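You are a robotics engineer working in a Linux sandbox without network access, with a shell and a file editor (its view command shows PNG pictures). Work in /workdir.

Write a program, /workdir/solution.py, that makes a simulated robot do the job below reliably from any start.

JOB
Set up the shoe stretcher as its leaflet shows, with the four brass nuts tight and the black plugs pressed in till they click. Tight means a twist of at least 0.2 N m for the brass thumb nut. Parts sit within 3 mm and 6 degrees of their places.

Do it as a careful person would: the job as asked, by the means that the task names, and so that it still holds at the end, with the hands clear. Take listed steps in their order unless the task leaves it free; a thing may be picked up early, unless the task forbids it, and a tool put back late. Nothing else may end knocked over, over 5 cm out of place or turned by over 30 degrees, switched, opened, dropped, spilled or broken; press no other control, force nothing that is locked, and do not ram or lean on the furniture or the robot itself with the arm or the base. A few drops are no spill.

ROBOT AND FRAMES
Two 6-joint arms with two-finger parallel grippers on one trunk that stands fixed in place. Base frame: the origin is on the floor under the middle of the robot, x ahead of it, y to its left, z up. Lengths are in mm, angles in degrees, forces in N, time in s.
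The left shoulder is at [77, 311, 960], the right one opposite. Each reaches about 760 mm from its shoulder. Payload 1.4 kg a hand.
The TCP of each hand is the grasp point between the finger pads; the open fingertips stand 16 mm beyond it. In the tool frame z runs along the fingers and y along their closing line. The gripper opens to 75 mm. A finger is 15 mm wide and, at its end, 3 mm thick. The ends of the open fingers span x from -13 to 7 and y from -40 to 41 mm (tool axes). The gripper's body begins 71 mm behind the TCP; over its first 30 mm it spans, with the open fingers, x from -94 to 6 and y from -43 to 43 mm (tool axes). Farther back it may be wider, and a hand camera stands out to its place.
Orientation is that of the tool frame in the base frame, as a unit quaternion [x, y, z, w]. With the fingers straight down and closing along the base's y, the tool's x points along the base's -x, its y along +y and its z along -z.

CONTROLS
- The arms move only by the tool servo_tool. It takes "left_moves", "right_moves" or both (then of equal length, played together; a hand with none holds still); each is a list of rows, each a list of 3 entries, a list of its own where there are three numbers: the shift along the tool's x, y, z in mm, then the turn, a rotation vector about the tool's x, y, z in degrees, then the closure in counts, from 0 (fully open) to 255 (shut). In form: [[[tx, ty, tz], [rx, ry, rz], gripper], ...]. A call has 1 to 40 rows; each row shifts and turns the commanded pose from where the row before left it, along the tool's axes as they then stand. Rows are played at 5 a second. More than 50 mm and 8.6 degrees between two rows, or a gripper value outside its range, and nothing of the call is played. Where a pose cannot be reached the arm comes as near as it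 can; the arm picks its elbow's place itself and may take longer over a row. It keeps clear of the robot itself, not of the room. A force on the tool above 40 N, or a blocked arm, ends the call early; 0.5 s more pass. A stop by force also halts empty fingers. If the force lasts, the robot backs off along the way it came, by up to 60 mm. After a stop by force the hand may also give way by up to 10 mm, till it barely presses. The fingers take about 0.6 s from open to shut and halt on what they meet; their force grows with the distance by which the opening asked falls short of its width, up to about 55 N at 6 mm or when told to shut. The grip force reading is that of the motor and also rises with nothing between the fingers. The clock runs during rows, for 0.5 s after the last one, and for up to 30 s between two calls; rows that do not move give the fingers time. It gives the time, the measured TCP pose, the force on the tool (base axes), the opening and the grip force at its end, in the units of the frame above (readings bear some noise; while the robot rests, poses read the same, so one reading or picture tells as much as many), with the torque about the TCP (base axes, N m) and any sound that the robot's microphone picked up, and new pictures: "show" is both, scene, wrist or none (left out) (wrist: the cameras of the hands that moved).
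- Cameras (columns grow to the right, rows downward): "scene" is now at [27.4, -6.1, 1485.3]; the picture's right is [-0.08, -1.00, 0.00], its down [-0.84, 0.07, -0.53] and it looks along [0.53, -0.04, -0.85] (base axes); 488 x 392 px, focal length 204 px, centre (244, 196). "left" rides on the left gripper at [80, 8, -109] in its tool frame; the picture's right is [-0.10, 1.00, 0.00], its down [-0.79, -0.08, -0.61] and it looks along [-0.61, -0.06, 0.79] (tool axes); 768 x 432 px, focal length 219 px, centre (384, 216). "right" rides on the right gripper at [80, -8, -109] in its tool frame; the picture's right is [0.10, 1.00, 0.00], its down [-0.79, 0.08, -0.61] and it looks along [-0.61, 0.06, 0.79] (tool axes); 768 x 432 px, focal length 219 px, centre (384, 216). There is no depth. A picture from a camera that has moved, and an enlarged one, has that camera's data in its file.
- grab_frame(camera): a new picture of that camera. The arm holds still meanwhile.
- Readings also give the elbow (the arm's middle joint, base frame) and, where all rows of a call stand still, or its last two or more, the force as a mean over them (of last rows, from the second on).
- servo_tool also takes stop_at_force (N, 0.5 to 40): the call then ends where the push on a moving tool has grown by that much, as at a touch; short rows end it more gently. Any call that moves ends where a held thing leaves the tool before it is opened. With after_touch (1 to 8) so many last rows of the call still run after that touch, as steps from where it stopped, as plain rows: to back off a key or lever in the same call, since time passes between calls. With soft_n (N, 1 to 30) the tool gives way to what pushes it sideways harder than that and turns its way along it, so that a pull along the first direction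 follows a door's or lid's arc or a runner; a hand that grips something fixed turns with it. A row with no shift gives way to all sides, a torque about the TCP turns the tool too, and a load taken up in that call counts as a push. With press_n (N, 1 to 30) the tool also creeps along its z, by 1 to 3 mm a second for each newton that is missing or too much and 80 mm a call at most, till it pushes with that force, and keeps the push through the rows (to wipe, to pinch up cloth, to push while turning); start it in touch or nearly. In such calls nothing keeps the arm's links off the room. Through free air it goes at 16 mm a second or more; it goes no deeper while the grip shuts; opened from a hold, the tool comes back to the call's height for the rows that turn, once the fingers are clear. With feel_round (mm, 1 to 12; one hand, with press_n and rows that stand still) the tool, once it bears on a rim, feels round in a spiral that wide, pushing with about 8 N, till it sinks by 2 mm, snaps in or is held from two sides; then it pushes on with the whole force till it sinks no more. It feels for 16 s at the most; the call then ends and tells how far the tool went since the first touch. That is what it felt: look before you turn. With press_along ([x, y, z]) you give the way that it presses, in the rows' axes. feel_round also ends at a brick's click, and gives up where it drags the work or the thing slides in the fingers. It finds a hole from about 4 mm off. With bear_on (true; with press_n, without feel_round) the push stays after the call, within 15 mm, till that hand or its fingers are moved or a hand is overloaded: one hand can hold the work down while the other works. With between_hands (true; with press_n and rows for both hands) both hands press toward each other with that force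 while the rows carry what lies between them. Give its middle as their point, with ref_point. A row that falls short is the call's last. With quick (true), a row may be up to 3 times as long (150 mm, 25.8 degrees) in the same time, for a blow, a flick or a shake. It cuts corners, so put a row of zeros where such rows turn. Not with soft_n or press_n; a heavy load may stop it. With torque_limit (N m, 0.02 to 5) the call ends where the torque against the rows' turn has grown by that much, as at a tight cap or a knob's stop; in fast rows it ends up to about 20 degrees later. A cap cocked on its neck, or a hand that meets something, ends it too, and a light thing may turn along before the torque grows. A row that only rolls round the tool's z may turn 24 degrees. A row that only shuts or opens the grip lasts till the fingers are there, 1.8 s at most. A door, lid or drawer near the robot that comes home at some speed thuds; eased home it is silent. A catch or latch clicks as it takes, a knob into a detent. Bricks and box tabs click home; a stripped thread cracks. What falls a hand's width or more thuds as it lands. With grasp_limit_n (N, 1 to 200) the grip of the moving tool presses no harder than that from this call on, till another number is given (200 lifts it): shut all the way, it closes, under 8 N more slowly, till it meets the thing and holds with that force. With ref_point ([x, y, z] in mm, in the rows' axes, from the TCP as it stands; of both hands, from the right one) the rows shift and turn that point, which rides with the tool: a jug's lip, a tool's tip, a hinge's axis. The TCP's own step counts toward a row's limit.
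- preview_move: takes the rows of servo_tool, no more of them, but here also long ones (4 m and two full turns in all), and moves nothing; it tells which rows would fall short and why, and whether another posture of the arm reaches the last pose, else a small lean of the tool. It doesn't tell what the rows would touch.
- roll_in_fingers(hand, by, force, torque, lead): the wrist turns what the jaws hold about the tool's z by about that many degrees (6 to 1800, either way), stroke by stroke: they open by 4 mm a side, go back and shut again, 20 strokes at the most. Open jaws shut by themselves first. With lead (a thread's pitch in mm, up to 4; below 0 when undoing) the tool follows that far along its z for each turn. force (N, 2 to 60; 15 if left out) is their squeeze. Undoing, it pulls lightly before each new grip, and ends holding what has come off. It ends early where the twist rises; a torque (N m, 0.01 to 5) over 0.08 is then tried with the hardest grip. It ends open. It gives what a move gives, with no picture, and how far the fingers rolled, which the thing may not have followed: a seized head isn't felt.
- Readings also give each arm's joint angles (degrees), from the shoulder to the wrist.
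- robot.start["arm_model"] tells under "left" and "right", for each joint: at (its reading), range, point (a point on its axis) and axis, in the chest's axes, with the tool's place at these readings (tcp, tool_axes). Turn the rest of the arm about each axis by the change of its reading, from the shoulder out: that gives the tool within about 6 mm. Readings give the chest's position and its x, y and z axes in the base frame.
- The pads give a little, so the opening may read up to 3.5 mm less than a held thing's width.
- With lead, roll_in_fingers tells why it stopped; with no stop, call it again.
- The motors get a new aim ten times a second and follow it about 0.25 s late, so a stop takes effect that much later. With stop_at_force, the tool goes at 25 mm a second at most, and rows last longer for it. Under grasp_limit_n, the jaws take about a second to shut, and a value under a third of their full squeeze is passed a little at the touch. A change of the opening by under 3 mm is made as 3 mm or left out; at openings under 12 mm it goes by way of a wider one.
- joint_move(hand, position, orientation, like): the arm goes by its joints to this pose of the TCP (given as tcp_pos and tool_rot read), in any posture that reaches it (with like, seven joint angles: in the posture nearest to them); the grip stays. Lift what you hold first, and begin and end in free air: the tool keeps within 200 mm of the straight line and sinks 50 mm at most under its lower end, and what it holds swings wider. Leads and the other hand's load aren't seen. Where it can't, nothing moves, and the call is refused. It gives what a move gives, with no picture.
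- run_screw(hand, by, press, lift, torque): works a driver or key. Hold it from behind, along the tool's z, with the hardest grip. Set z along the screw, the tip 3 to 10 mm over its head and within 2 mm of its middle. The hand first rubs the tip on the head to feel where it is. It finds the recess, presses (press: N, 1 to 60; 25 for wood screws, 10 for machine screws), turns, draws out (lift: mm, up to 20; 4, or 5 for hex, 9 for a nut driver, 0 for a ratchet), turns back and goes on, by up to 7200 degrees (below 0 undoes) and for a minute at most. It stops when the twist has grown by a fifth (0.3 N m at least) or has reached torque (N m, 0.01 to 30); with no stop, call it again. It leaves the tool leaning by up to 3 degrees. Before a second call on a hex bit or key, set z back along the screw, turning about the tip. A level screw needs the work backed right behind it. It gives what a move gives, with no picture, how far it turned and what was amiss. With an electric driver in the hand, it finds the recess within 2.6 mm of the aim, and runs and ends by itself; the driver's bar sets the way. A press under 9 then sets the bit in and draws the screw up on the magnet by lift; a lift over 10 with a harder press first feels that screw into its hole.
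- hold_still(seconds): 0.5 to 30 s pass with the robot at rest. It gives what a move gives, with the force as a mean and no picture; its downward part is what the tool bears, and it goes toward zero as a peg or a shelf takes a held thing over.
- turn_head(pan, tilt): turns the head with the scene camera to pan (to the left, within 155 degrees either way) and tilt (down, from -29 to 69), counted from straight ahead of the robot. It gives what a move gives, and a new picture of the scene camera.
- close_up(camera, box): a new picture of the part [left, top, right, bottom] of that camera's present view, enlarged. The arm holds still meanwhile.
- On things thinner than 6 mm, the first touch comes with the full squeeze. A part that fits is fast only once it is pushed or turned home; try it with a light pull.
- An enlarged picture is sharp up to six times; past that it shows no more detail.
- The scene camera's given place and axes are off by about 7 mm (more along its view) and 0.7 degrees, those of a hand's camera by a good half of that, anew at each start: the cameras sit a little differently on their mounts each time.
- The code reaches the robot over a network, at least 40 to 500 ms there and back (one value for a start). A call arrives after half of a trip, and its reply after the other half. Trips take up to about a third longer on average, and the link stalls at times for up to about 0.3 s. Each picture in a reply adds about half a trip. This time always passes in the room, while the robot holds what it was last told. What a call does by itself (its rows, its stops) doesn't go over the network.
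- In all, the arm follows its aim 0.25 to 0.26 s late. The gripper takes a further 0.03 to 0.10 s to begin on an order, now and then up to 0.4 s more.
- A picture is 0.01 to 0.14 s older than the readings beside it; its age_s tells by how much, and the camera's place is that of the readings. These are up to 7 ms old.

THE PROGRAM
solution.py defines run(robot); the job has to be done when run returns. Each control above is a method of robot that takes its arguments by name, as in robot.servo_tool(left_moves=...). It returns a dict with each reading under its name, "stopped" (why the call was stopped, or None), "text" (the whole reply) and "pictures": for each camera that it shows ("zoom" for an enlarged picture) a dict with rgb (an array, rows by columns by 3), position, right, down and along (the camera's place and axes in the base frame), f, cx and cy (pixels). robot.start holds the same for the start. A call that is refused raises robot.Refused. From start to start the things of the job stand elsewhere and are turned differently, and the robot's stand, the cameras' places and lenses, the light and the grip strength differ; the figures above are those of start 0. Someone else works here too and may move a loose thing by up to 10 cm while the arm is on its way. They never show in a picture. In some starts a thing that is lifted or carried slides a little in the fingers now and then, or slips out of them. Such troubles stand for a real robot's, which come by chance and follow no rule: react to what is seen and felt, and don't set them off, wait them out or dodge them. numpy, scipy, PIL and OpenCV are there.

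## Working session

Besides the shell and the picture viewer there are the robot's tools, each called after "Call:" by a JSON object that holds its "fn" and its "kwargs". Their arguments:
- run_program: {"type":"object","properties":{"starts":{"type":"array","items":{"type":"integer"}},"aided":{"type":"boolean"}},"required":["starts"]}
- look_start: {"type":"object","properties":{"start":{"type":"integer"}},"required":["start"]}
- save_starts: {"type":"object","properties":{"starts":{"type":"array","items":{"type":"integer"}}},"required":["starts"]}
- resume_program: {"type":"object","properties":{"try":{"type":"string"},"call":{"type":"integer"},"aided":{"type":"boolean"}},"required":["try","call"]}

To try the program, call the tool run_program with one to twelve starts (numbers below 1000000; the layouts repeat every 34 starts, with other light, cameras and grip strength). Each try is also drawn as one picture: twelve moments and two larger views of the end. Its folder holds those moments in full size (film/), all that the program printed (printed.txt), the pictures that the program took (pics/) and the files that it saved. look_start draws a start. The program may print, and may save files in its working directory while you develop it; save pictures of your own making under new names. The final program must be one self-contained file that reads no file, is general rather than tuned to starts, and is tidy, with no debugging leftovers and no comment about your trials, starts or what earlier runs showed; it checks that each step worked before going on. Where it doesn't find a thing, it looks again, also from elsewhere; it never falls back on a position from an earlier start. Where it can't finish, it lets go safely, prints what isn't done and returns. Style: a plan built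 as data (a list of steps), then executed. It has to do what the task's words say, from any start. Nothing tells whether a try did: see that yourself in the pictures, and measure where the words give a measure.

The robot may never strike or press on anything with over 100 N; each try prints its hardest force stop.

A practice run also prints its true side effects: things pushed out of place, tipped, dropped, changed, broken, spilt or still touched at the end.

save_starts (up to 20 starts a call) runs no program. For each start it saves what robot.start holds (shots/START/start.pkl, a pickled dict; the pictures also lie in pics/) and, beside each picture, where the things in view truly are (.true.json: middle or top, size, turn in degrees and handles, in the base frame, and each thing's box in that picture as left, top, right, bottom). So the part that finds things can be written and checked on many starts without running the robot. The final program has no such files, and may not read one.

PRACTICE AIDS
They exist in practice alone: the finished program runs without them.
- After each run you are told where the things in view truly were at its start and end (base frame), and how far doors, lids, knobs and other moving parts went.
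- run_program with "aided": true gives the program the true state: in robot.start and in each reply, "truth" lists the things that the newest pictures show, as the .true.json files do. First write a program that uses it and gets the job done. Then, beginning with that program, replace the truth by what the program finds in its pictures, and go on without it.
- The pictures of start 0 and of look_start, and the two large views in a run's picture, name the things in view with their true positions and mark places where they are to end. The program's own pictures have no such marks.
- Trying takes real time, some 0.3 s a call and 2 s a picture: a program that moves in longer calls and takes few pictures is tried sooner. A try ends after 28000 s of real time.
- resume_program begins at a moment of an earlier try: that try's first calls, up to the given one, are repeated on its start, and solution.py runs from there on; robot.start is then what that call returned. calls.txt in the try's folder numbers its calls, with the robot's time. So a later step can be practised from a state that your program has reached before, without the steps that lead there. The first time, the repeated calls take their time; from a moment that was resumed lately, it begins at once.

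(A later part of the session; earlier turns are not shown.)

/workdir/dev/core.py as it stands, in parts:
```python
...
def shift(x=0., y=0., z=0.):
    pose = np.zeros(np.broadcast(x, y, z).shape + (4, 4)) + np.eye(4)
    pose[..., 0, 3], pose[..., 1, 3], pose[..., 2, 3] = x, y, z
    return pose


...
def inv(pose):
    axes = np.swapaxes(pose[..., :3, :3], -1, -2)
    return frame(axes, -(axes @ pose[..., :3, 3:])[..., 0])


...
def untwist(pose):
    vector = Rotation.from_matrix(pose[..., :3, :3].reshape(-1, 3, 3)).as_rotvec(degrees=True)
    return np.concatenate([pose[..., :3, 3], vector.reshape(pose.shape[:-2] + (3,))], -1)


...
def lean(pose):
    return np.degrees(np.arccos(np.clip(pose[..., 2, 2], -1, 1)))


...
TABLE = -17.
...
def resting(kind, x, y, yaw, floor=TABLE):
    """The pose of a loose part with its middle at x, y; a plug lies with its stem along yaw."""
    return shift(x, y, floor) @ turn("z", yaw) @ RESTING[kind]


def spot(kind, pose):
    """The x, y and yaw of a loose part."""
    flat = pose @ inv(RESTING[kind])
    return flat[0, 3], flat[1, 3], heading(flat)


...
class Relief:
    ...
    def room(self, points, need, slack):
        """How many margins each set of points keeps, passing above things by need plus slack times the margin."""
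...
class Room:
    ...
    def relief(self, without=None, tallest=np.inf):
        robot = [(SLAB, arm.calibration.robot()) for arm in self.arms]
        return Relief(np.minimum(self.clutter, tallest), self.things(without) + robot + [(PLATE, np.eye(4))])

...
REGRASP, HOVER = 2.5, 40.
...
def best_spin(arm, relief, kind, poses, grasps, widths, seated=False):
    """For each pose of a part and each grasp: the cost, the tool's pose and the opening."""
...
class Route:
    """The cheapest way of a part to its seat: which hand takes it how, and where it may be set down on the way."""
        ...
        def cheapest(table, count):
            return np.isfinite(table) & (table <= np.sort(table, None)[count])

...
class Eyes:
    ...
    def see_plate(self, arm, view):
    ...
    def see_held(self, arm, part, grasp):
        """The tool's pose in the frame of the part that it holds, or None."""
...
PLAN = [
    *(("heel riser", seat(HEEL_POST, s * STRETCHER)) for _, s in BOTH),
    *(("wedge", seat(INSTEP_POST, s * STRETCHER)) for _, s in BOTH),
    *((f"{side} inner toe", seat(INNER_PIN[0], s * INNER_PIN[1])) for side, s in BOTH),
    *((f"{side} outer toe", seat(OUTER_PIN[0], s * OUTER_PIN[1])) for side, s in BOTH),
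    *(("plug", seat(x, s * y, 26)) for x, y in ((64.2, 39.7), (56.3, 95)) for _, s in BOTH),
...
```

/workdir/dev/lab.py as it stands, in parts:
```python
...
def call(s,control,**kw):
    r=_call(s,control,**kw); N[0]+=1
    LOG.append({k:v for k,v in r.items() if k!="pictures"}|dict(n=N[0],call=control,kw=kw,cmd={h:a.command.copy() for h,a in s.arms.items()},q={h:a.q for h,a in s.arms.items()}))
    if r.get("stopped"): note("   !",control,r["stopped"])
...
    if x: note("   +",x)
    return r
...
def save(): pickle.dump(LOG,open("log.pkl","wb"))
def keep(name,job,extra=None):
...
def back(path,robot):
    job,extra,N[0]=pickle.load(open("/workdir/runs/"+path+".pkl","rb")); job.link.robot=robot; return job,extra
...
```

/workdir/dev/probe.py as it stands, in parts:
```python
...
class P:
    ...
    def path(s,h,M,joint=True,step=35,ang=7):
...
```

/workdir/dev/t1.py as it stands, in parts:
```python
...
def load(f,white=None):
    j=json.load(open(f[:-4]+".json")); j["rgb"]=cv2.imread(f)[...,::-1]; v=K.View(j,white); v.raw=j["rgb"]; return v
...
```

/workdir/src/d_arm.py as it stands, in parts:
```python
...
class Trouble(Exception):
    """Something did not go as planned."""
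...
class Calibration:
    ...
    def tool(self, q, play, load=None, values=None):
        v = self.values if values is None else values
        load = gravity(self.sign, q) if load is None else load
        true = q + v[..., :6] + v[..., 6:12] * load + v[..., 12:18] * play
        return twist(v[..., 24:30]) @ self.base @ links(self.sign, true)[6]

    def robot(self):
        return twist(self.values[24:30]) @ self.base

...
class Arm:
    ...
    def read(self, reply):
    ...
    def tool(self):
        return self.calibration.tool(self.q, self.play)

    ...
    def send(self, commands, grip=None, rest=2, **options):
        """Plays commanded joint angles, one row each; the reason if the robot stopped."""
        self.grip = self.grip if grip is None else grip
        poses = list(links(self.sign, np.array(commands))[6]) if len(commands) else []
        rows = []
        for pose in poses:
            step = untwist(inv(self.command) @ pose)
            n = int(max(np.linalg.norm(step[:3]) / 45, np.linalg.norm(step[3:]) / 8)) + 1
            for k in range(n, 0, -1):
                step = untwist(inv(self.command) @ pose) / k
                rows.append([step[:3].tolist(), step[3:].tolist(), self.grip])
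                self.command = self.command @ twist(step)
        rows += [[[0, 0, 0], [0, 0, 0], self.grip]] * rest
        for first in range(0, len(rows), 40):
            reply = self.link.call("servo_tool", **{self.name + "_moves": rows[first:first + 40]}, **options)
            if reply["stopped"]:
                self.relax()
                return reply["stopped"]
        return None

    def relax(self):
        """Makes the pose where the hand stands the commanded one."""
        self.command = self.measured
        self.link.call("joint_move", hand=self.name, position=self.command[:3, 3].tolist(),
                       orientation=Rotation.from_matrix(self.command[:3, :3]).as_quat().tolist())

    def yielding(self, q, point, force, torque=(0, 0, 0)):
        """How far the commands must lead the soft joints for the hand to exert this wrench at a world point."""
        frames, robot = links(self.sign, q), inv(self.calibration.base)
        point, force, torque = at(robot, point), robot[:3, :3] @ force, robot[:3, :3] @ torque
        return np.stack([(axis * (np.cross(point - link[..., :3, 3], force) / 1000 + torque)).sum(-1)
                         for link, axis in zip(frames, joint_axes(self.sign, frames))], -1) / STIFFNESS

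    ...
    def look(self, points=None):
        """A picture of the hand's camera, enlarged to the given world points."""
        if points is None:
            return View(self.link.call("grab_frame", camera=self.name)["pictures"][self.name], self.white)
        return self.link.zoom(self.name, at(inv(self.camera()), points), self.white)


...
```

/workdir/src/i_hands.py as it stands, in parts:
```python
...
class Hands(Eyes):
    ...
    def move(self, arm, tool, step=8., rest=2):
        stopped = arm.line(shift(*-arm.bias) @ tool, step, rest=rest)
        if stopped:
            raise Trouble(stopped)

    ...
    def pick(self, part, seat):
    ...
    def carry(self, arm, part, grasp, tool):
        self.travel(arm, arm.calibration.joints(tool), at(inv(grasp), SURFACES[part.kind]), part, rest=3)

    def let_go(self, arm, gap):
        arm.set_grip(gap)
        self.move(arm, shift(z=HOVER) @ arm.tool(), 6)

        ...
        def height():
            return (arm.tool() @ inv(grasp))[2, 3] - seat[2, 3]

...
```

```bash
cd /workdir; cat src/h_job.py src/i_hands.py src/z_plan.py; cat solution.py; cat dev/lab.py build.py
```

```text
# ---------------------------------------------------------------- looking

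NOTHING = np.zeros((0, 3))
# Places of the hand over the plate (x, outward, z, inward heading, tilt) from which it is calibrated.
CALIBRATION_VIEWS = ((-120, 90, 170, 20, 15), (-40, 100, 130, 45, 25), (-60, 60, 130, 100, 15), (0, 160, 110, 80, 35),
                     (0, 90, 120, 0, 35), (-90, 40, 110, -40, 20), (-130, 70, 110, 0, -10), (-60, 120, 110, 0, 45))


def note(*words):
    pass


def widths_for(doubt):
    deviation = np.sqrt(doubt[:3, :3].trace() + 4 * doubt[3:, 3:].trace())
    return [width for width in (40, 28, 20, 14, 9, 6, 3) if width < 2.5 * deviation + 3] + [1.5, 1]


class Eyes:
    """Keeps the knowledge of the room and the arms' calibration up to date."""

    def __init__(self, robot):
        self.link = Link(robot)
        self.arms = list(self.link.arms.values())
        for arm in self.arms:
            arm.white = white_of(robot.start["pictures"][arm.name]["rgb"])
        self.room = None

    def travel(self, arm, q, held=NOTHING, without=None, rest=2):
        """Takes the arm to joint angles q round everything known, with the other arm out of the way."""
        for other in self.arms:
            if other is not arm:
                self.park(other)
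        stopped = arm.send(arm.lead(plan_way(arm, self.room.relief(without), q, max(arm.gap, 1.), held)), rest=rest)
        if stopped:
            raise Trouble(stopped)

    def park(self, arm):
        if np.abs(arm.q - PARKED).max() > 6:
            way = plan_way(arm, self.room.relief(), PARKED, max(arm.gap, 1.), NOTHING) if self.room else arm.swing_path(arm.q, PARKED)
            arm.send(arm.lead(way))

    def overview(self):
        for arm in self.arms:
            self.park(arm)
        self.link.call("turn_head", pan=2, tilt=60)
        view = View(self.link.overview(box((175, 830), (-520, 580), (740,))))
        plate = find_plate(view)
        if plate is None:
            raise Trouble("the base plate was not found")
        return view, inv(plate)

    def survey(self):
        view, camera = self.overview()
        plate = view.given @ inv(camera)
        for arm in self.arms:
            arm.calibration.base = inv(shift(*plate[:2, 3], 757) @ turn("z", heading(plate)))
        self.room = Room(None, None, [], self.arms)
        self.take_in(find_parts(view, camera, SHAPES, *SEARCHED))
        self.room.table, self.room.clutter = survey_table(view, camera, [(PLATE, np.eye(4))] + self.room.things())

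    def missing(self):
        return [kind for kind in SHAPES if sum(part.kind == kind for part in self.room.parts) < STOCK[kind]]

    def take_in(self, found):
        """Adds newly found parts, as far as the kit has them."""
        for part in found:
            if part.merit > SURE and part.kind in self.missing() and not any(part.overlaps(known) for known in self.room.parts):
                self.room.parts.append(part)

    def cover(self, arm, without=None):
        """What may stand in the way of the hand camera's view."""
        world = inv(arm.camera())
        return [(hand_shape(arm.gap + 1), inv(arm.calibration.camera())), (SLAB, world @ arm.calibration.robot()),
                *((part.shape, world @ part.pose) for part in self.room.parts if part is not without)]

    def see_plate(self, arm, view):
        calibration, guess = arm.calibration, inv(arm.camera())
        doubt = carried(calibration.camera_doubt(arm.q, arm.play), guess)
        fit = track(view, PLATE, guess, doubt, self.cover(arm), widths_for(doubt))
        note("plate", fit.share, fit.holes, fit.length, untwist(inv(arm.tool()) @ inv(calibration.camera() @ fit.pose)))
        if fit.share > .5 and fit.length > 150:
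            calibration.learn(arm.q, arm.play, fit)
            return True
        return False

    def calibrate(self, arm):
        calibration, good = arm.calibration, 0
        arm.set_grip(75)
        for x, y, z, yaw, tilt in CALIBRATION_VIEWS:
            poses = shift(x - np.arange(0, 200, 20.), -arm.sign * y, z) @ hand_pose(arm.sign * yaw, tilt)
            q = calibration.joints(poses)
            q = q[within(q, 8)]
            q = q[hand_room(arm, self.room.relief(), q, 75., NOTHING) == len(Relief.MARGINS)]
            if len(q):
                self.travel(arm, q[0], rest=4)
                view = arm.look()
                good += self.see_plate(arm, view)
                tool = inv(calibration.camera())
                doubt = carried(calibration.doubt[18:24, 18:24], tool) + spread(.3, .3, .3, .1, .1, .1)
                fit = track(view, fingers_shape(arm.gap), tool, doubt, [(Shape([Solid(PALM)]), tool)], (8, 5, 3, 1.5, 1))
                if fit.share > .5:
                    calibration.learn_fingers(fit)
        if good < 4:
            raise Trouble(f"the {arm.name} hand's camera could not be calibrated")

    def close_look(self, arm, part, margin):
        return arm.look(at(part.pose, part.shape.centre) + box((-1, 1), (-1, 1), (-.6, .6)) * (.75 * part.shape.radius + margin))

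    def see_loose(self, arm, part):
        """Refines a loose part's pose; gives how much higher it looks to this arm than it is, or None if it is not there."""
        view, camera, cover = self.close_look(arm, part, 16), arm.camera(), self.cover(arm, part)
        flat = RESTING[part.kind]
        doubt = carried(spread(6, 6, 2, .4, .4, .01 if part.kind == "nut" else 8), flat)
        fit = track(view, part.shape, inv(camera) @ part.pose, doubt, cover, (12, 8, 5, 3, 1.5, 1, 1))
        pose = camera @ fit.pose
        note("loose", part.kind, fit.share, fit.holes, untwist(flat @ inv(part.pose) @ pose @ inv(flat)))
        if fit.share < .6:
            return None
        part.pose = resting(part.kind, *spot(part.kind, pose), part.floor)
        return (pose @ inv(flat))[2, 3] - part.floor

    def see_held(self, arm, part, grasp):
        """The tool's pose in the frame of the part that it holds, or None."""
        part.pose = arm.tool() @ inv(grasp)
        view, mount = self.close_look(arm, part, 10), arm.calibration.camera()
        for deviations in ((1.5, .7, 1.5, 1.5, 2.5, 2), (6, 1, 6, 3, 12, 6)):
            doubt = carried(spread(*deviations), inv(grasp))
            fit = track(view, part.shape, inv(grasp @ mount), doubt, self.cover(arm, part)[:1], widths_for(doubt / 9))
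            note("held", part.kind, fit.share, fit.holes, untwist(inv(grasp) @ inv(mount @ fit.pose)))
            if fit.share > .65:
                return inv(mount @ fit.pose)
        return None

    def search_near(self, arm, middle, reach):
        for shown in (middle + box((-1, 1), (-1, 1), (0,)) * (reach + 30),):
            view = arm.look(shown)
            hand = self.cover(arm)[:2]
            self.take_in(find_parts(view, arm.camera(), self.missing(), middle[:2] - reach, middle[:2] + reach, hand))

    def search(self):
        """Looks for the parts that are missing: with the head's camera, and then from each hand."""
        view, camera = self.overview()
        self.take_in(find_parts(view, camera, self.missing(), *SEARCHED))


# ---------------------------------------------------------------- handling

DOWN = np.array([0, 0, -1.])


def catches(kind, seat):
    """The heights above its seat at which a part can catch on a pin or on the edge of a hole."""
    if kind == "plug":
        return [9.1]
    if "toe" in kind:
        return [PIN_TOP, PIN_TOP - 6]
    return [top - seat[2, 3] for top in (POST_TOP, 46, DOWEL_TOP)[:1 if kind == "nut" else 3]]


class Hands(Eyes):
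    """Picks parts up, sets them down and fits them."""

    def move(self, arm, tool, step=8., rest=2):
        stopped = arm.line(shift(*-arm.bias) @ tool, step, rest=rest)
        if stopped:
            raise Trouble(stopped)

    def sink(self, arm, tool, height, tolerance):
        """Comes straight down to a pose from this height, and again if it misses sideways."""
        for _ in range(5):
            self.move(arm, shift(z=height) @ tool, 12, 1)
            self.move(arm, tool, 6)
            miss = arm.tool()[:3, 3] - tool[:3, 3]
            note("sink", miss, arm.bias)
            arm.bias += .6 * np.clip(miss, -4, 4)
            if np.linalg.norm(miss) < tolerance:
                break

    def approach(self, part, seat):
        """Brings a hand over the part and looks at it there; gives the route, and the tool's pose to grip it."""
        route, seen = None, None
        for _ in range(4):
            route = Route(self.room, self.room.relief(part), part, seat)
            note("route", part.kind, route.arm.name, route.cost, route.take, route.fit, route.direct, route.firm)
            if not np.isfinite(route.cost):
                raise Trouble(f"no way to grip the {part.kind} was found")
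            arm = route.arm
            if seen and seen[0] is arm:
                break
            _, tool, gap = (x[0, 0] for x in best_spin(arm, self.room.relief(part), part.kind, part.pose[None], route.grasp[None], route.width))
            arm.set_grip(75)
            heights = np.arange(HOVER + 90 * ramp(-tool[2, 0], .3, .82), HOVER - 1, -10)
            q = arm.calibration.joints(shift(z=heights) @ tool)
            self.travel(arm, q[within(q, 1)][0], rest=3)
            higher = self.see_loose(arm, part)
            if higher is None:
                return None
            seen = arm, higher
        _, tool, gap = (x[0, 0] for x in best_spin(arm, self.room.relief(part), part.kind, part.pose[None], route.grasp[None], route.width))
        return route, shift(z=seen[1]) @ tool, gap

    def pick(self, part, seat):
        found = self.approach(part, seat)
        if found is None:
            return None
        route, tool, gap = found
        arm, depth = route.arm, at(part.pose, part.shape.points)[:, 2].max() - at(tool, (0, 0, 16))[2] + 9
        self.travel(arm, arm.calibration.joints(shift(z=HOVER) @ tool), rest=0)
        arm.set_grip(gap, rest=1)
        self.sink(arm, shift(z=depth) @ tool, 18, 2.)
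        self.move(arm, tool, 6)
        note("pick", untwist(inv(tool) @ arm.tool()))
        grasp = route.grasp @ twist(untwist(inv(tool) @ arm.tool()) * (1, 0, 1, 0, 1, 0))
        arm.set_grip(0, rest=6)
        note("gripped", arm.gap, route.width)
        if arm.gap < route.width * .6 - 2:
            arm.set_grip(gap)
            self.move(arm, shift(z=HOVER) @ tool)
            return None
        self.move(arm, shift(z=25) @ arm.tool())
        return route, grasp

    def carry(self, arm, part, grasp, tool):
        self.travel(arm, arm.calibration.joints(tool), at(inv(grasp), SURFACES[part.kind]), part, rest=3)

    def let_go(self, arm, gap):
        arm.set_grip(gap)
        self.move(arm, shift(z=HOVER) @ arm.tool(), 6)

    def shake(self, arm, pose, grasp, strength):
        """Bears down on a held part while rocking it sideways and about its upright axis."""
        phase = np.linspace(0, 4 * np.pi, 33)[1:]
        first = phase <= 2 * np.pi
        sideways = (3.5 + strength) * np.sin(phase)[:, None] * np.where(first[:, None], (1, 0, 0), (0, 1, 0))
        now = arm.tool() @ inv(grasp)
        poses = shift(*now[:3, 3]) @ turn("z", (1 + .8 * strength) * np.sin(1.5 * phase)) @ frame(pose[:3, :3], (0, 0, 0)) @ grasp
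        path = arm.calibration.joints(poses)
        commands = arm.lead(path) + np.array([arm.yielding(q, now[:3, 3], force + (3 + strength) * DOWN) for q, force in zip(path, sideways)])
        stopped = arm.send(commands, rest=1)
        if stopped:
            raise Trouble(stopped)

    def thread_on(self, arm, part, grasp, seat, hunt):
        """Lowers a part until it has caught its first pin or hole; hunt keeps what the misses have told."""
        top = catches(part.kind, seat)[0]
        for _ in range(4):
            aim = shift(*hunt.aim()) @ seat
            self.move(arm, shift(z=top + 16) @ aim @ grasp, 12, 1)
            self.move(arm, shift(z=top - 5.5) @ aim @ grasp, 5)
            miss = (arm.tool() @ inv(grasp))[:3, 3] - aim[:3, 3]
            note("peck", miss - (0, 0, top), hunt.aim(), arm.bias, untwist(inv(aim) @ arm.tool() @ inv(grasp))[3:], arm.force)
            if miss[2] < top - 2.2:
                return True
            hunt.missed(miss[:2] + hunt.aim())
            arm.bias[:2] += .6 * np.clip(miss[:2], -4, 4)
        self.move(arm, shift(z=top + 16) @ aim @ grasp, 12, 3)
        return False

    def work_down(self, arm, part, grasp, seat, pitched):
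        """Slides a part that has caught down its pins, shaking it where it sticks; gives the height that is left."""
        def height():
            return (arm.tool() @ inv(grasp))[2, 3] - seat[2, 3]

        levels, stuck = catches(part.kind, seat), 0
        while height() > 1.2 and stuck < 4:
            before = height()
            level = max([level for level in levels if level < before + 2.2] + [3])
            pose = pitched if level > 3 else seat
            if stuck:
                self.shake(arm, pose, grasp, stuck)
            else:
                self.move(arm, shift(z=level - 5.5) @ pose @ grasp, 5)
            note("down", stuck, level, untwist(inv(seat) @ arm.tool() @ inv(grasp)), arm.force)
            stuck = 0 if height() < level - 2.2 or height() < before - 2.5 and stuck else stuck + 1
        return height()


class Hunt:
    """Where a pin or hole may be, given the places where a part has missed it."""

    PLACES = np.stack(np.meshgrid(*[np.arange(-5, 5.1, .5)] * 2, indexing="ij"), -1)

    def __init__(self):
        self.chance = (1 + (self.PLACES ** 2).sum(-1) / 3) ** -2.5

    def missed(self, place):
        self.chance *= 1 - .8 * ramp(np.linalg.norm(self.PLACES - place, axis=-1), 1.8, .6)

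    def aim(self):
        return self.PLACES.reshape(-1, 2)[ndimage.gaussian_filter(self.chance, 2).argmax()]


# ---------------------------------------------------------------- the job

BOTH = (("left", 1), ("right", -1))


def seat(x, y, z=0.):
    return shift(x, y, z)


PLAN = [
    *(("heel riser", seat(HEEL_POST, s * STRETCHER)) for _, s in BOTH),
    *(("wedge", seat(INSTEP_POST, s * STRETCHER)) for _, s in BOTH),
    *((f"{side} inner toe", seat(INNER_PIN[0], s * INNER_PIN[1])) for side, s in BOTH),
    *((f"{side} outer toe", seat(OUTER_PIN[0], s * OUTER_PIN[1])) for side, s in BOTH),
    *(("plug", seat(x, s * y, 26)) for x, y in ((64.2, 39.7), (56.3, 95)) for _, s in BOTH),
    *(("instep block", seat(INSTEP_POST, s * STRETCHER, 26)) for _, s in BOTH),
    *(("heel block", seat(HEEL_POST, s * STRETCHER, 12)) for _, s in BOTH),
    *(("nut", seat(x, s * STRETCHER, 46)) for x in (INSTEP_POST, HEEL_POST) for _, s in BOTH),
]
import sys; sys.path.insert(0,"/workdir/dev")
from lab import *
def run(robot):
  try:
    J=Hands(robot); J.survey(); note(J.missing())
    for a in J.arms: J.calibrate(a)
    keep("cal",J)
    for i,(kind,S) in enumerate(PLAN[:8]):
        for _ in range(3):
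            if kind in J.missing(): J.search()
            ps=sorted([p for p in J.room.parts if p.kind==kind and not p.fitted],key=lambda p:-p.pose[1,3]); p=ps[0]
            got=J.pick(p,S)
            if got: break
            J.room.parts.remove(p)
        r,G=got; a=r.arm
        pitched=S@turn("y",-3.5*("toe" in kind)); top=catches(kind,S)[0]
        J.carry(a,p,G,shift(z=top+20)@pitched@G)
        p.pose=a.tool()@inv(G); J.see_plate(a,a.look()); G=J.see_held(a,p,G); hunt=Hunt()
        for k in range(3):
            if J.thread_on(a,p,G,pitched,hunt): break
        h=J.work_down(a,p,G,S,pitched)
        gap=assess(a,J.room.relief(p),(S@G)[None],a.gap+1)[1][0]; note("left",h,gap)
        J.let_go(a,gap or a.gap+8); p.pose,p.fitted=S,True; J.close_look(a,p,10)
        keep(f"s{i}",J)
  except Exception: traceback.print_exc(file=sys.stdout)
  save()
"""dev harness: overlays, logs, checkpoints"""
import os
os.environ.setdefault("OMP_NUM_THREADS","1"); os.environ.setdefault("OPENBLAS_NUM_THREADS","1")
import core as K, numpy as np, cv2, pickle, copy, time, traceback
from core import *
np.set_printoptions(precision=1,suppress=True,linewidth=220)
N=[0]; LOG=[]; OV={"on":True}
def note(*w): print(N[0],*[("%.2f"%x if isinstance(x,float) else x) for x in w],file=open("notes.txt","a"))
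K.note=note
_call=K.Link.call
KNOWN=("left_","right_","chest","head","right joints","left joints","text","stopped","pictures","clock")
def call(s,control,**kw):
    r=_call(s,control,**kw); N[0]+=1
    LOG.append({k:v for k,v in r.items() if k!="pictures"}|dict(n=N[0],call=control,kw=kw,cmd={h:a.command.copy() for h,a in s.arms.items()},q={h:a.q for h,a in s.arms.items()}))
    if r.get("stopped"): note("   !",control,r["stopped"])
    x={k:v for k,v in r.items() if not k.startswith(KNOWN) and not(isinstance(v,str) and v=="" and (k=="taken" or "f, cx" in k))}
    if x: note("   +",x)
    return r
K.Link.call=call
_track=K.track
def track(view,shape,guess,doubt,cover=(),*a,**k):
    f=_track(view,shape,guess,doubt,cover,*a,**k)
    if not OV["on"] or view.size[0]>1000: return f
    if OV.get("view") is not view: OV.update(view=view,im=np.uint8(np.clip(view.rgb[...,::-1]/255,0,1)**.7*255).copy(),n=N[0])
    im=OV["im"]
    for pose,col in ((guess,(0,0,255)),(f.pose,(0,255,0))):
        for u in view.pixels(at(pose,visible_edges(view,shape,pose,cover)[1])).round().astype(int): im[u[1]:u[1]+(2 if col[1] else 1),u[0]:u[0]+(2 if col[1] else 1)]=col
    os.makedirs("ov",exist_ok=True); cv2.putText(im,str(OV["n"]),(3,16),0,.6,(255,0,255),2); cv2.imwrite(f"ov/{OV['n']:04d}.jpg",im,[1,88]); return f
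K.track=track
def save(): pickle.dump(LOG,open("log.pkl","wb"))
def keep(name,job,extra=None):
    r=job.link.robot; job.link.robot=None; os.makedirs("ck",exist_ok=True); pickle.dump((job,extra,N[0]),open(f"ck/{name}.pkl","wb")); job.link.robot=r; note("CHECKPOINT",name)
def back(path,robot):
    job,extra,N[0]=pickle.load(open("/workdir/runs/"+path+".pkl","rb")); job.link.robot=robot; return job,extra
def txt():
    r=LOG[-1]; note("     TEXT",[l for l in r["text"].split("\n") if l.split(":")[0] not in r])
import glob,sys
src="".join(open(f).read() for f in sorted(glob.glob("/workdir/src/[a-z]_*.py")))
open(sys.argv[1] if len(sys.argv)>1 else "/workdir/dev/core.py","w").write(src)
```

```bash
cd /workdir; ls runs/032_start16 runs/032_start16/film; grep -n CHECK runs/032_start16/notes.txt; tail -5 runs/032_start16/calls.txt | cut -c1-200; cat runs/032_start16/printed.txt | head -20; sed -n 1,200p runs/032_start16/notes.txt | tail -120
```

```text
runs/032_start16:
calls.txt
ck
film
film.png
log.pkl
notes.txt
ov
pics
printed.txt
solution.py

runs/032_start16/film:
00_0s.png
01_16s.png
02_58s.png
03_86s.png
04_122s.png
05_157s.png
06_225s.png
07_281s.png
08_360s.png
09_453s.png
10_567s.png
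11_674s.png
18:51 CHECKPOINT cal
38:81 CHECKPOINT s0
52:103 CHECKPOINT s1
71:133 CHECKPOINT s2
85:156 CHECKPOINT s3
100:179 CHECKPOINT s4
114:204 CHECKPOINT s5
136:241 CHECKPOINT s6
151:267 CHECKPOINT s7
263 661.1 s servo_tool
264 668.7 s servo_tool
265 670.6 s servo_tool
266 673.4 s servo_tool
267 673.8 s close_up
74 down 0 38.60 [ 1.2 -0.5 33.   0.2  0.2 -0.2] [-5.3  2.1  0.8]
75 down 0 3 [ 0.9  0.5  2.4  0.4  0.6 -0.1] [ 0.  -0.2  6.7]
76 down 1 3 [ 1.6 -0.2  2.3 -0.1 -0.3 -0.2] [ 4.2 -3.4  1.8]
77 down 2 3 [ 1.8  0.   2.3 -0.1 -0.3 -0.3] [ 5.7 -2.8  3.1]
78 down 3 3 [ 2.1  0.3  2.2 -0.2 -0.4 -0.6] [ 4.7 -3.2  3.4]
78 left 2.22 73.00
81 CHECKPOINT s0
81 route heel riser right 0.97 0.43 0.45 True True
85 loose heel riser 1.00 1.00 [ 1.  -1.4  0.5 -0.   0.  -0.1]
85 route heel riser right 0.90 0.43 0.45 True True
89 sink [-1.8  0.1 -0.6] [0. 0. 0.]
90 pick [1.9 0.  1.1 0.  0.2 0.1]
91 gripped 57.00 58.00
94 plate 0.91 0.57 554.95 [ 0.   0.5 -1.  -0.2 -0.  -0.1]
95 held heel riser 1.00 1.00 [-0.1 -0.  -0.7 -0.1  0.1  0.2]
97 peck [ 0.6 -0.3 -6.7] [0. 0.] [-1.1  0.1 -0.3] [ 0.  -0.1 -0. ] [ 0.8 -0.4  2. ]
98 down 0 46.00 [ 0.6 -0.6 44.9  0.  -0.1 -0. ] [0.5 0.2 7.6]
99 down 1 46.00 [-0.4 -0.9 35.2 -0.5  0.4  0.1] [-5.8 -4.5 -0.2]
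100 down 0 3 [ 0.3 -0.2  0.9 -0.1  0.  -0.2] [-0.6 -0.7  6. ]
100 left 0.93 73.00
103 CHECKPOINT s1
103 route wedge left 0.30 -0.30 0.20 True True
107 loose wedge 0.81 1.00 [-0.2  0.4  0.9 -0.3  0.  -0.1]
107 route wedge left 0.30 -0.30 0.20 True True
111 sink [ 2.3 -2.3 -0.3] [-3.1  1.3 -0.6]
113 sink [ 0.8 -0.2 -1.9] [-1.8 -0.  -0.8]
115 sink [-0.3 -0.7  1.1] [-1.3 -0.2 -1.9]
116 pick [ 0.6  0.5 -0.3 -0.4  0.2  0. ]
117 gripped 42.00 43.20
120 plate 0.85 0.49 754.33 [ 0.9  0.2 -0.2 -0.2 -0.3 -0.1]
121 held wedge 0.82 0.67 [ 0.1  0.1  0.8 -0.5  0.6  0.1]
123 peck [-0.1  4.   0.4] [0. 0.] [-1.5 -0.6 -1.2] [0.5 0.4 0.3] [ 2.1 -0.7  6.2]
125 peck [ 0.9 -0.  -6.1] [0. 0.] [-1.5  1.8 -1.2] [0.3 0.5 0. ] [0.5 0.4 2.1]
126 down 0 46.00 [ 0.6  0.1 45.5  0.4  0.6 -0. ] [ 2.4 -0.6  6.8]
127 down 1 46.00 [-0.8  0.3 33.6 -0.1  0.6 -0.5] [-4.1  2.3 -0.3]
128 down 0 3 [ 0.3 -0.2  1.8  0.1  0.3  0.1] [0.4 0.1 5.3]
129 down 1 3 [-0.  -0.4  1.3 -0.1  0.1 -0.2] [-4.4  1.6  4.4]
130 down 2 3 [ 0.9  0.5  1.1  0.2 -0.1 -0.3] [-4.9  3.5  5.5]
130 left 1.10 58.00
133 CHECKPOINT s2
133 route wedge right 0.95 -0.30 0.20 True True
137 loose wedge 0.83 0.50 [-1.5  4.4 -0.5  0.1 -0.  -0.5]
137 route wedge right 0.93 -0.30 0.20 True True
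141 sink [ 0.8 -0.7  0.8] [-1.1  0.1 -0.3]
142 pick [-0.   0.1 -0.2 -0.1 -0.1 -0. ]
143 gripped 42.00 43.20
147 plate 0.93 0.67 709.44 [-1.  -1.1  0.2  0.  -0.  -0. ]
148 held wedge 1.00 1.00 [-1.6  0.1  3.4  0.6  0.5  0.1]
150 peck [-0.5  0.9 -8. ] [0. 0.] [-0.6 -0.4  0.1] [ 0.1  0.4 -0. ] [-0.4 -0.7  1.8]
151 down 0 46.00 [-0.4  0.7 38.1  0.2  0.2 -0.1] [ 0.1 -0.1  1.9]
152 down 0 38.60 [-0.9  0.  29.4 -0.2  0.4 -0.1] [-2.1 -2.4  1.3]
153 down 0 3 [-0.1  0.2  0.9 -0.1  0.1 -0. ] [1.4 1.6 5.4]
153 left 0.90 58.00
156 CHECKPOINT s3
156 route left inner toe left 0.47 0.23 0.21 True True
160 loose left inner toe 0.99 1.00 [-0.3  1.8  1.2  0.5 -0.3 -0.2]
160 route left inner toe left 0.52 0.31 0.21 True True
164 sink [-1.2 -1.1 -1.1] [-1.5  1.8 -1.2]
165 pick [ 1.5 -0.6  0.3 -0.3  0.7  0.1]
166 gripped 40.90 41.47
169 plate 0.95 0.75 463.43 [ 1.2 -0.6  0.1 -0.   0.1  0.1]
170 held left inner toe 0.97 1.00 [-0.1  0.4 -0.1  0.4  0.3  0.1]
172 peck [-3.2  0.3  0.1] [0. 0.] [-2.2  1.1 -1.9] [ 0.5  1.  -0.2] [-0.2 -0.3  3.8]
174 peck [ 1.1 -0.2 -5.2] [0. 0.] [-4.1  1.3 -1.9] [ 0.3  0.5 -0. ] [ 0.1 -0.4  2.2]
175 down 0 10.60 [ 0.9 -0.2 10.6  0.3 -3.  -0. ] [-4.9  1.9  2.8]
176 down 1 10.60 [ 1.8  0.1 -0.3  0.4 -3.5  0.5] [ 8.6 -5.8 -1.5]
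176 left -0.26 56.90
177    + {'left hand out of reach, approached as far as the arm can': "row 1 (row 1: the arm can't take that pose from this posture; short by 0.0 mm and 3.0 degrees)"}
179 CHECKPOINT s4
179 route right inner toe right 0.55 0.21 0.27 True True
183 loose right inner toe 0.99 1.00 [ 1.2 -2.9  0.7 -0.2 -0.3 -0.1]
183 route right inner toe right 0.55 0.21 0.27 True True
188 sink [ 0.6  0.3 -0.6] [-0.6 -0.4  0.1]
189 pick [-0.1  0.8  0.6  0.1  0.1 -0.1]
190 gripped 41.30 41.47
194 plate 0.89 0.63 436.54 [ 1.6  1.1  0.2  0.   0.2 -0.1]
195 held right inner toe 0.98 0.95 [-0.8 -0.2  0.8 -0.4  0.3  0.1]
197 peck [-2.4 -1.8  6. ] [0. 0.] [-0.3 -0.2 -0.2] [-0.3  0.4 -0. ] [-0.1 -0.9  6.7]
199 peck [-0.  -0.  -8.8] [0. 0.] [-1.7 -1.3 -0.2] [-0.2  0.3  0. ] [ 0.3 -0.6  2.2]
200 down 0 3 [ 1.3 -0.2  2.5 -0.7 -0.4 -0.2] [-10.9  -6.8   1.9]
201 down 1 3 [ 0.8  0.1  0.4 -0.6 -0.3 -0.2] [-11.9  -6.8   4.6]
201 left 0.38 57.30
204 CHECKPOINT s5
204 route left outer toe left 6.65 0.20 5.97 True True
208 loose left outer toe 1.00 1.00 [-0.7 -0.5  0.3  0.3  0.  -0.1]
208 route left outer toe left 6.65 0.20 5.97 True True
212 sink [12.1 -0.5 18.2] [-4.1  1.3 -1.9]
214 sink [ 7.6 -0.4 11.9] [-1.7  1.   0.5]
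216 sink [ 5.1 -0.4  8.2] [0.7 0.8 2.9]
218 sink [ 3.  -0.6  6.3] [3.1 0.5 5.3]
220 sink [-1.  -0.5  0.9] [4.9 0.2 7.7]
221 pick [ 8.9 -0.7  8.7  0.4  3.5 -0. ]
222 gripped 40.60 42.52
225 plate 0.80 0.42 335.45 [ 0.1  0.3 -0.4  0.  -0.  -0. ]
226 held left outer toe 0.93 1.00 [ 0.1  0.6  1.3  0.8 -0.4  0. ]
228 peck [-1.4 -1.3  1.2] [0. 0.] [ 4.3 -0.1  8.2] [-0.3  1.6 -0.3] [ 4.1 -0.7  1.2]
230 peck [-0.4 -1.8  2.3] [0. 0.] [ 3.4 -0.9  8.2] [-0.3  1.5 -0.3] [ 3.  -1.3  0.2]
232 peck [-1.4 -1.   0.7] [0.  0.5] [ 3.2 -2.   8.2] [-0.3  1.6 -0.2] [ 3.6 -1.2  1.3]
234 peck [-1.2  0.5 -5.9] [0.5 0.5] [ 2.4 -2.6  8.2] [-0.1  1.9 -0. ] [ 0.8 -0.1  5. ]
235 down 0 10.60 [-0.3  0.4 11.4 -0.3 -1.9 -0. ] [ 5.5 -1.5  2.7]
236 down 1 10.60 [-0.5  0.1 10.  -0.  -0.7 -0. ] [-0.4 -0.3  6.2]
237 down 2 10.60 [-0.4 -0.2 10.6 -0.1 -0.8 -0. ] [ 7.  -3.1  1.1]
238 down 3 10.60 [-0.6 -0.2 10.1 -0.1 -0.6 -0. ] [ 5.1 -2.2  0.7]
238 left 10.13 56.60
241 CHECKPOINT s6
241 route right outer toe right 6.65 0.20 5.96 True True
245 loose right outer toe 0.99 1.00 [ 1.2 -1.7 -0.  -0.1 -0.2 -0. ]
245 route right outer toe right 6.65 0.20 5.96 True True
250 sink [-0.3  1.3 -1. ] [-1.7 -1.3 -0.2]
251 pick [ 0.1  0.9  2.1 -0.   0.3 -0. ]
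252 gripped 40.90 42.52
256 plate 0.83 0.54 237.67 [ 1.3  1.5 -0.1 -0.   0.1 -0.1]
257 held right outer toe 0.92 1.00 [-0.8 -0.4  0.7  0.1 -0.3 -0.1]
259 peck [-4.3 -1.9 -0.6] [0. 0.] [-1.9 -0.5 -0.9] [-0.5  1.2  0.1] [-0.3 -0.8  5.6]
261 peck [ 0.6  0.  -7.2] [0. 0.] [-4.3 -1.6 -0.9] [-0.4  0.8  0. ] [0.3 0.1 2.1]
262 down 0 10.60 [ 1.  -0.3  3.4 -0.4 -2.7 -0. ] [-0.1 -0.1  2.1]
263 down 0 3 [ 0.6 -0.5  1.9 -0.7  0.5 -0. ] [-9.5 -4.3  2.3]
264 down 1 3 [-0.2 -1.   0.5 -0.4 -0.1  0.6] [-9.5 -5.5  4. ]
264 left 0.48 47.40
267 CHECKPOINT s7
```

```bash
cd /workdir; ls v | head -80; ls dev
```

```text
a.png
a.txt
b.png
b.txt
det0.jpg
det1.jpg
det10.jpg
det11.jpg
det12.jpg
det13.jpg
det14.jpg
det15.jpg
det16.jpg
det17.jpg
det18.jpg
det19.jpg
det2.jpg
det3.jpg
det4.jpg
det5.jpg
det6.jpg
det7.jpg
det8.jpg
det9.jpg
m.png
s027.png
s029.png
s_heel.png
s_inner.png
s_instep.png
s_outer.png
s_riser.png
s_wedge.png
__pycache__
cal_008_start3.pkl
cal_008_start7.pkl
calfit.py
calk_3_left.pkl
calk_3_right.pkl
calk_7_left.pkl
calk_7_right.pkl
ck
core.py
crops.py
data.py
handrect.py
hull.py
kin.py
lab.py
lagfit.py
layouts.pkl
ortho.py
platefit.py
platev.pkl
plot.py
probe.py
reach.py
shapefit.py
shapes.pkl
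t1.py
t2.py
t3.py
t4.py
t5.py
t6.py
t7.py
truth.pkl
views_nut.pkl
views_plug.pkl
vis.py
```

View /workdir/runs/032_start16/film.png

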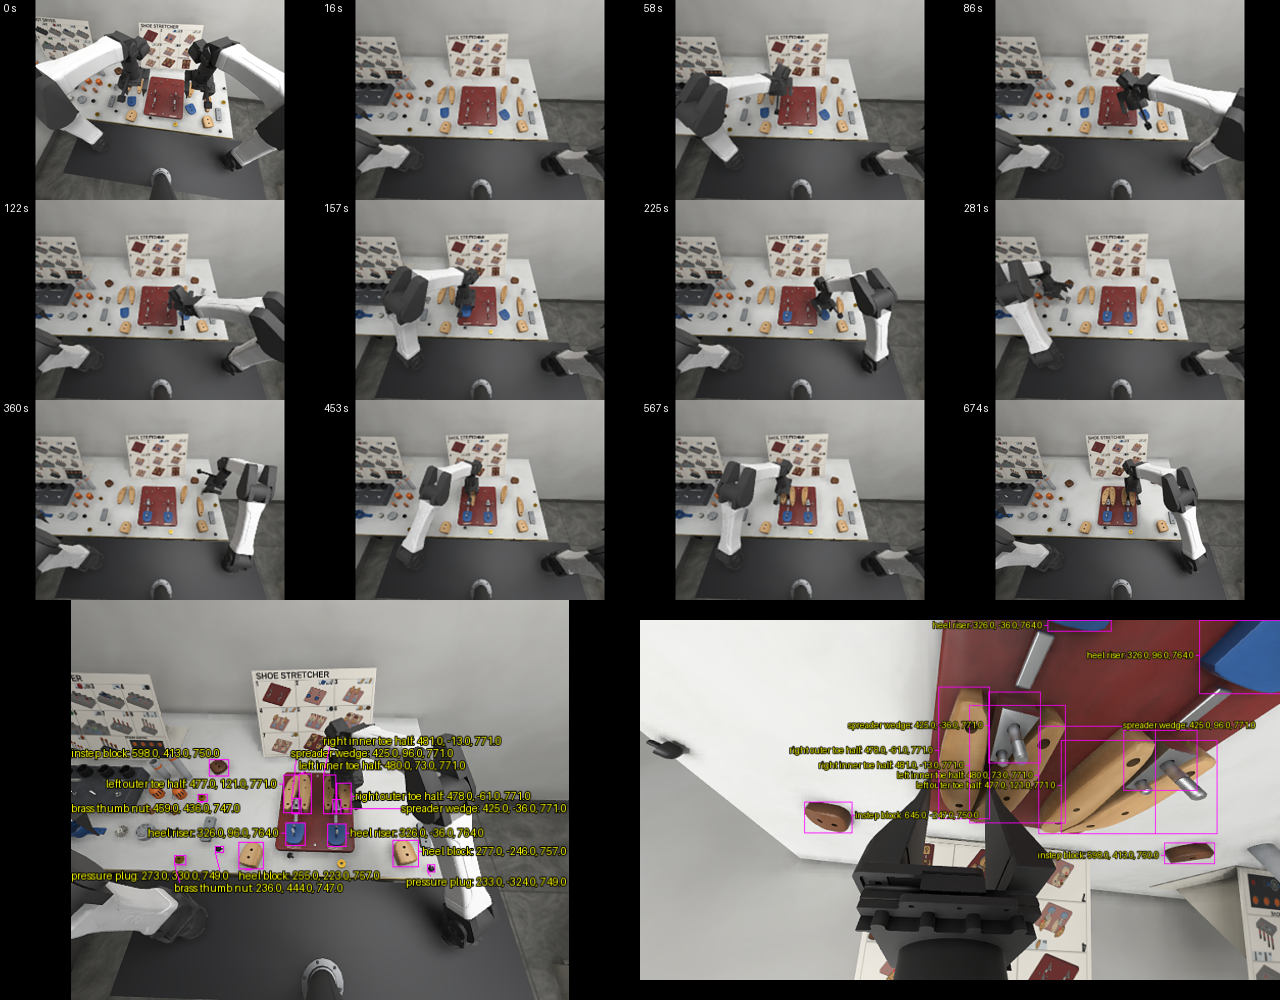

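```bash
cd /workdir; python3 - <<'E'
import pickle,numpy as np
import sys; sys.path.insert(0,'dev')
np.set_printoptions(precision=1,suppress=True,linewidth=200)
L=pickle.load(open('runs/032_start16/log.pkl','rb'))
for r in L[173:182]:
    print(r['n'],r['call'],r['q']['left'],r['left_finger_gap'] if 'left_finger_gap' in r else '', str(r['kw'])[:100])
print(L[176]['text'])
print(L[175]['text'])
E
```

```text
174 servo_tool [26.8 58.5 58.2 57.7 91.8 28.1] 40.9 {'left_moves': [[[8.974298319060836, 1.754224362047779, 23.19442801656578], [-0.9031440233015567, 1.
175 servo_tool [26.7 58.6 58.2 57.7 91.9 28.1] 40.9 {'left_moves': [[[-4.293525382943017, -2.6780454736509256, 2.4625888188119234], [0.4624063946026571,
176 servo_tool [26.8 58.9 60.  55.2 92.4 28.7] 40.9 {'left_moves': [[[-19.85076940071349, -1.3865139987222435, -21.549121832902983], [0.7947111073049742
177 servo_tool [26.8 59.1 59.9 55.3 92.2 28.7] 57.0 {'left_moves': [[[0, 0, 0], [0, 0, 0], 62], [[0, 0, 0], [0, 0, 0], 62], [[0, 0, 0], [0, 0, 0], 62], 
178 servo_tool [26.1 59.6 42.1 71.2 91.6 27.6] 57.0 {'left_moves': [[[-0.8433979592327887, -4.567987015687493, -14.30950253670801], [1.2965988841250529,
179 close_up [26.1 59.6 42.1 71.2 91.6 27.6]  {'camera': 'left', 'box': [196, 11, 578, 226]}
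180 servo_tool [26.1 59.7 42.  71.2 91.6 27.6] 57.0 {'right_moves': [[[0, 0, 0], [0, 0, 0], 0], [[0, 0, 0], [0, 0, 0], 0], [[0, 0, 0], [0, 0, 0], 0], [[
181 servo_tool [-55.2  -5.7  98.2  79.7  92.6   3.8] 57.0 {'left_moves': [[[-7.9251742637083, -4.354512402773448, -8.716710744605166], [0.27577467317523346, 0
182 servo_tool [-55.3  -5.7  98.3  79.7  92.6   3.8] 57.0 {'right_moves': [[[1.426809283540706, -3.206026401715306, -0.27323513891246876], [0.7909666828164702
clock: 455.2
left_tcp_pos: [477.9, 72.5, 785.7]
left_tool_rot: [-0.017, 0.998, -0.006, 0.053]
left_force: [-1.7, 1.4, -0.4]
left_mean force: [-0.53, 0.16, 0.02]
left_ft_torque: [-0.01, 0.0, 0.02]
left_finger_gap: 57.0
left_finger_force: 0.1
left_joint angles: [26.8, 59.1, 0.0, 59.9, 55.3, 92.2, 28.7]
left_elbow: [280.1, 188.9, 1095.8]
left hand out of reach, approached as far as the arm can: row 1 (row 1: the arm can't take that pose from this posture; short by 0.0 mm and 3.0 degrees)
right_tcp_pos: [169.4, -491.2, 1013.9]
right_tool_rot: [0.501, 0.861, -0.042, 0.076]
right_force: [1.2, -1.5, 1.5]
right_mean force: [1.27, -2.01, 1.38]
right_ft_torque: [-0.01, 0.14, 0.01]
right_finger_gap: 58.1
right_finger_force: 0.1
right_joint angles: [-60.4, -10.3, 0.0, 105.3, 75.0, 89.7, -0.1]
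right_elbow: [46.9, -275.9, 1220.0]
left joints allow a turn about the tool's z of: [150.0, -90.0]
chest position: [0.1, -0.0, 959.7]
chest axes: [[1.0, 0.0, 0.0], [0.0, 1.0, 0.0], [0.0, 0.0, 1.0]]
head pan, tilt: [2.0, 60.0]
clock: 453.3
left_tcp_pos: [478.6, 73.1, 786.6]
left_tool_rot: [-0.018, 0.998, -0.005, 0.055]
left_force: [8.6, -5.8, -1.5]
left_ft_torque: [-0.05, 0.19, -0.03]
left_finger_gap: 40.9
left_finger_force: 52.4
left_joint angles: [26.7, 58.9, 0.0, 60.0, 55.2, 92.4, 28.7]
left_elbow: [280.1, 188.9, 1095.8]
right_tcp_pos: [169.4, -491.2, 1013.9]
right_tool_rot: [0.501, 0.861, -0.042, 0.076]
right_force: [1.9, -2.8, 0.7]
right_ft_torque: [0.01, 0.15, 0.03]
right_finger_gap: 58.1
right_finger_force: 0.0
right_joint angles: [-60.4, -10.3, 0.0, 105.3, 75.0, 89.8, -0.1]
right_elbow: [46.9, -275.9, 1220.0]
left joints allow a turn about the tool's z of: [150.0, -90.0]
chest position: [0.1, -0.0, 959.7]
chest axes: [[1.0, 0.0, 0.0], [0.0, 1.0, 0.0], [0.0, 0.0, 1.0]]
head pan, tilt: [2.0, 60.0]
```

```bash
cd /workdir; python3 - <<'E'
import re
p='src/d_arm.py'; s=open(p).read()
s=s.replace('''            if reply["stopped"]:
                self.relax()
                return reply["stopped"]
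        return None

    def relax(self):
        """Makes the pose where the hand stands the commanded one."""
        self.command = self.measured
        self.link.call("joint_move", hand=self.name, position=self.command[:3, 3].tolist(),
                       orientation=Rotation.from_matrix(self.command[:3, :3]).as_quat().tolist())
''','''            if reply["stopped"] or any("out of reach" in key for key in reply):
                self.relax()
                if reply["stopped"] or first + 40 < len(poses):
                    return reply["stopped"] or "the arm fell short"
        return None

    def relax(self):
        """Makes the pose where the hand stands the commanded one."""
        self.command = self.measured
        try:
            self.link.call("joint_move", hand=self.name, position=self.command[:3, 3].tolist(),
                           orientation=Rotation.from_matrix(self.command[:3, :3]).as_quat().tolist())
        except self.link.robot.Refused:
            pass
''')
open(p,'w').write(s)
p='src/i_hands.py'; s=open(p).read()
s=s.replace('''    def shake(self''','''    def set_down(self, arm, part, grasp, stops, rest):
        """Lays a held part on the table at the stop from which the rest of its way is cheapest."""
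        cost, tools, gaps = (x[:, 0] for x in best_spin(arm, self.room.relief(part), part.kind, stops, grasp[None], arm.gap + 1))
        k = (cost + rest).argmin()
        note("set down", cost[k], rest[k], spot(part.kind, stops[k]))
        if not np.isfinite(cost[k]):
            raise Trouble(f"there is no place to lay the {part.kind}")
        self.carry(arm, part, grasp, shift(z=HOVER) @ tools[k])
        self.move(arm, shift(z=-2.5) @ tools[k], 5)
        note("laid", untwist(inv(tools[k]) @ arm.tool()), arm.force)
        part.pose, part.floor = resting(part.kind, *spot(part.kind, arm.tool() @ inv(grasp))), TABLE
        self.let_go(arm, gaps[k])

    def push(self, arm, point, forces, **options):
        """Exerts these forces in turn at a point of the hand, from where it stands."""
        return arm.send([arm.q + arm.yielding(arm.q, point, force) for force in forces], **options)

    def shake(self''')
s=s.replace("while height() > 1.2 and stuck < 4","while height() > 2.6 and stuck < 4")
open(p,'w').write(s)
E
python3 build.py
cat > solution.py <<'E'
import sys; sys.path.insert(0,"/workdir/dev")
from lab import *
def run(robot):
  try:
    J,_=back("032_start16/ck/s7",robot)
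    for a in J.arms: a.relax(); a.bias[:]=0
    kind,S=PLAN[8]; S4=shift(z=4)@S
    ps=[p for p in J.room.parts if p.kind==kind and not p.fitted]
    cs=[Route(J.room,J.room.relief(p),p,S4).cost for p in ps]; note(np.array(cs)); p=ps[int(np.argmin(cs))]
    for _ in range(4):
        r,G=J.pick(p,S4); a=r.arm
        G2=J.see_held(a,p,G)
        if r.direct: break
        J.set_down(a,p,G,r.stops,r.rest)
    G=G if G2 is None else G2
    c,T,gap=(x[0,0] for x in best_spin(a,J.room.relief(p),kind,S4[None],G[None],a.gap+1,True)); note("seat",c,gap,lean(T))
    S=shift(z=-4)@T@inv(G)
    J.carry(a,p,G,shift(z=9+20)@S@G)
    p.pose=a.tool()@inv(G); J.see_plate(a,a.look()); G2=J.see_held(a,p,G)
    keep("p0",J,(a.name,J.room.parts.index(p),G,G2,S,gap))
  except Exception: traceback.print_exc(file=sys.stdout)
  save()
E
```

```text
(no output)
```

Call:
{"fn": "resume_program", "kwargs": {"try": "032_start16", "call": 267}}

```text
start 16: the program ran to its end; ended at 763 s after 35 calls; force stops 0; side effects: plug outer left is still touched; picture: runs/033_start16/film.png
truly, at the start (base frame, mm): left outer toe half middle [494.0, 294.0, 753.0], turned -90.0 degrees; left inner toe half middle [496.0, 222.0, 753.0], turned -86.0 degrees; spreader wedge middle [447.0, 383.0, 753.0], turned 84.0 degrees; instep block middle [598.0, 413.0, 750.0], turned -41.0 degrees; heel riser middle [357.0, 250.0, 746.0], turned -80.0 degrees; heel block middle [255.0, 223.0, 757.0], turned 77.0 degrees; right outer toe half middle [419.0, -256.0, 753.0], turned -100.0 degrees; right inner toe half middle [513.0, -151.0, 753.0], turned -98.0 degrees; spreader wedge middle [538.0, -294.0, 753.0], turned 67.0 degrees; instep block middle [645.0, -247.0, 750.0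], turned 172.0 degrees; heel riser middle [352.0, -147.0, 746.0], turned -61.0 degrees; heel block middle [277.0, -246.0, 757.0], turned 104.0 degrees; pressure plug middle [273.0, 330.0, 749.0], turned 180.0 degrees; pressure plug middle [257.0, 104.0, 749.0], turned 61.0 degrees; brass thumb nut middle [459.0, 436.0, 747.0], turned -89.0 degrees; brass thumb nut middle [236.0, 444.0, 747.0], turned -143.0 degrees
truly, at the end (base frame, mm): left outer toe half middle [477.0, 121.0, 771.0], turned -90.0 degrees; left inner toe half middle [480.0, 73.0, 771.0], turned -90.0 degrees; spreader wedge middle [425.0, 96.0, 771.0], turned -91.0 degrees; instep block middle [598.0, 413.0, 750.0], turned -41.0 degrees; heel riser middle [326.0, 96.0, 764.0], turned -92.0 degrees; heel block middle [255.0, 223.0, 757.0], turned 77.0 degrees; right outer toe half middle [478.0, -61.0, 771.0], turned -90.0 degrees; right inner toe half middle [481.0, -13.0, 771.0], turned -90.0 degrees; spreader wedge middle [425.0, -36.0, 771.0], turned -91.0 degrees; instep block middle [645.0, -247.0, 750.0], turned 172.0 degrees; heel riser middle [326.0, -36.0, 764.0], turned -90.0 degrees; heel block middle [277.0, -246.0, 757.0], turned 104.0 degrees; pressure plug middle [424.0, 299.0, 776.0], turned -20.0 degrees; pressure plug middle [257.0, 104.0, 749.0], turned 61.0 degrees; brass thumb nut middle [459.0, 436.0, 747.0], turned -89.0 degrees; brass thumb nut middle [236.0, 444.0, 747.0], turned -143.0 degrees
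  r = _umath_linalg.det(a, signature=signature)
Traceback (most recent call last):
  File "solution.py", line 18, in run
    J.carry(a,p,G,shift(z=9+20)@S@G)
    ~~~~~~~^^^^^^^^^^^^^^^^^^^^^^^^^
  File "/workdir/dev/core.py", line 1399, in carry
    self.travel(arm, arm.calibration.joints(tool), at(inv(grasp), SURFACES[part.kind]), part, rest=3)
    ~~~~~~~~~~~^^^^^^^^^^^^^^^^^^^^^^^^^^^^^^^^^^^^^^^^^^^^^^^^^^^^^^^^^^^^^^^^^^^^^^^^^^^^^^^^^^^^^^
  File "/workdir/dev/core.py", line 1208, in travel
    stopped = arm.send(arm.lead(plan_way(arm, self.room.relief(without), q, max(arm.gap, 1.), held)), rest=rest)
                                ~~~~~~~~^^^^^^^^^^^^^^^^^^^^^^^^^^^^^^^^^^^^^^^^^^^^^^^^^^^^^^^^^^^
  File "/workdir/dev/core.py", line 1163, in plan_way
    path = np.vstack([up[-1:], *(arm.swing_path(a, b, 15) for a, b in zip(corners, corners[1:]))])
                     ^^^^^^^^^^^^^^^^^^^^^^^^^^^^^^^^^^^^^^^^^^^^^^^^^^^^^^^^^^^^^^^^^^^^^^^^^^^^
  File "/workdir/dev/core.py", line 1163, in <genexpr>
    path = np.vstack([up[-1:], *(arm.swing_path(a, b, 15) for a, b in zip(corners, corners[1:]))])
                                 ~~~~~~~~~~~~~~^^^^^^^^^^
  File "/workdir/dev/core.py", line 639, in swing_path
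    moves = untwist(inv(tools[:-1]) @ tools[1:])
  File "/workdir/dev/core.py", line 61, in untwist
    vector = Rotation.from_matrix(pose[..., :3, :3].reshape(-1, 3, 3)).as_rotvec(degrees=True)
             ~~~~~~~~~~~~~~~~~~~~^^^^^^^^^^^^^^^^^^^^^^^^^^^^^^^^^^^^^
  File "scipy/spatial/transform/_rotation.pyx", line 1159, in scipy.spatial.transform._rotation.Rotation.from_matrix
numpy.linalg.LinAlgError: SVD did not converge
```

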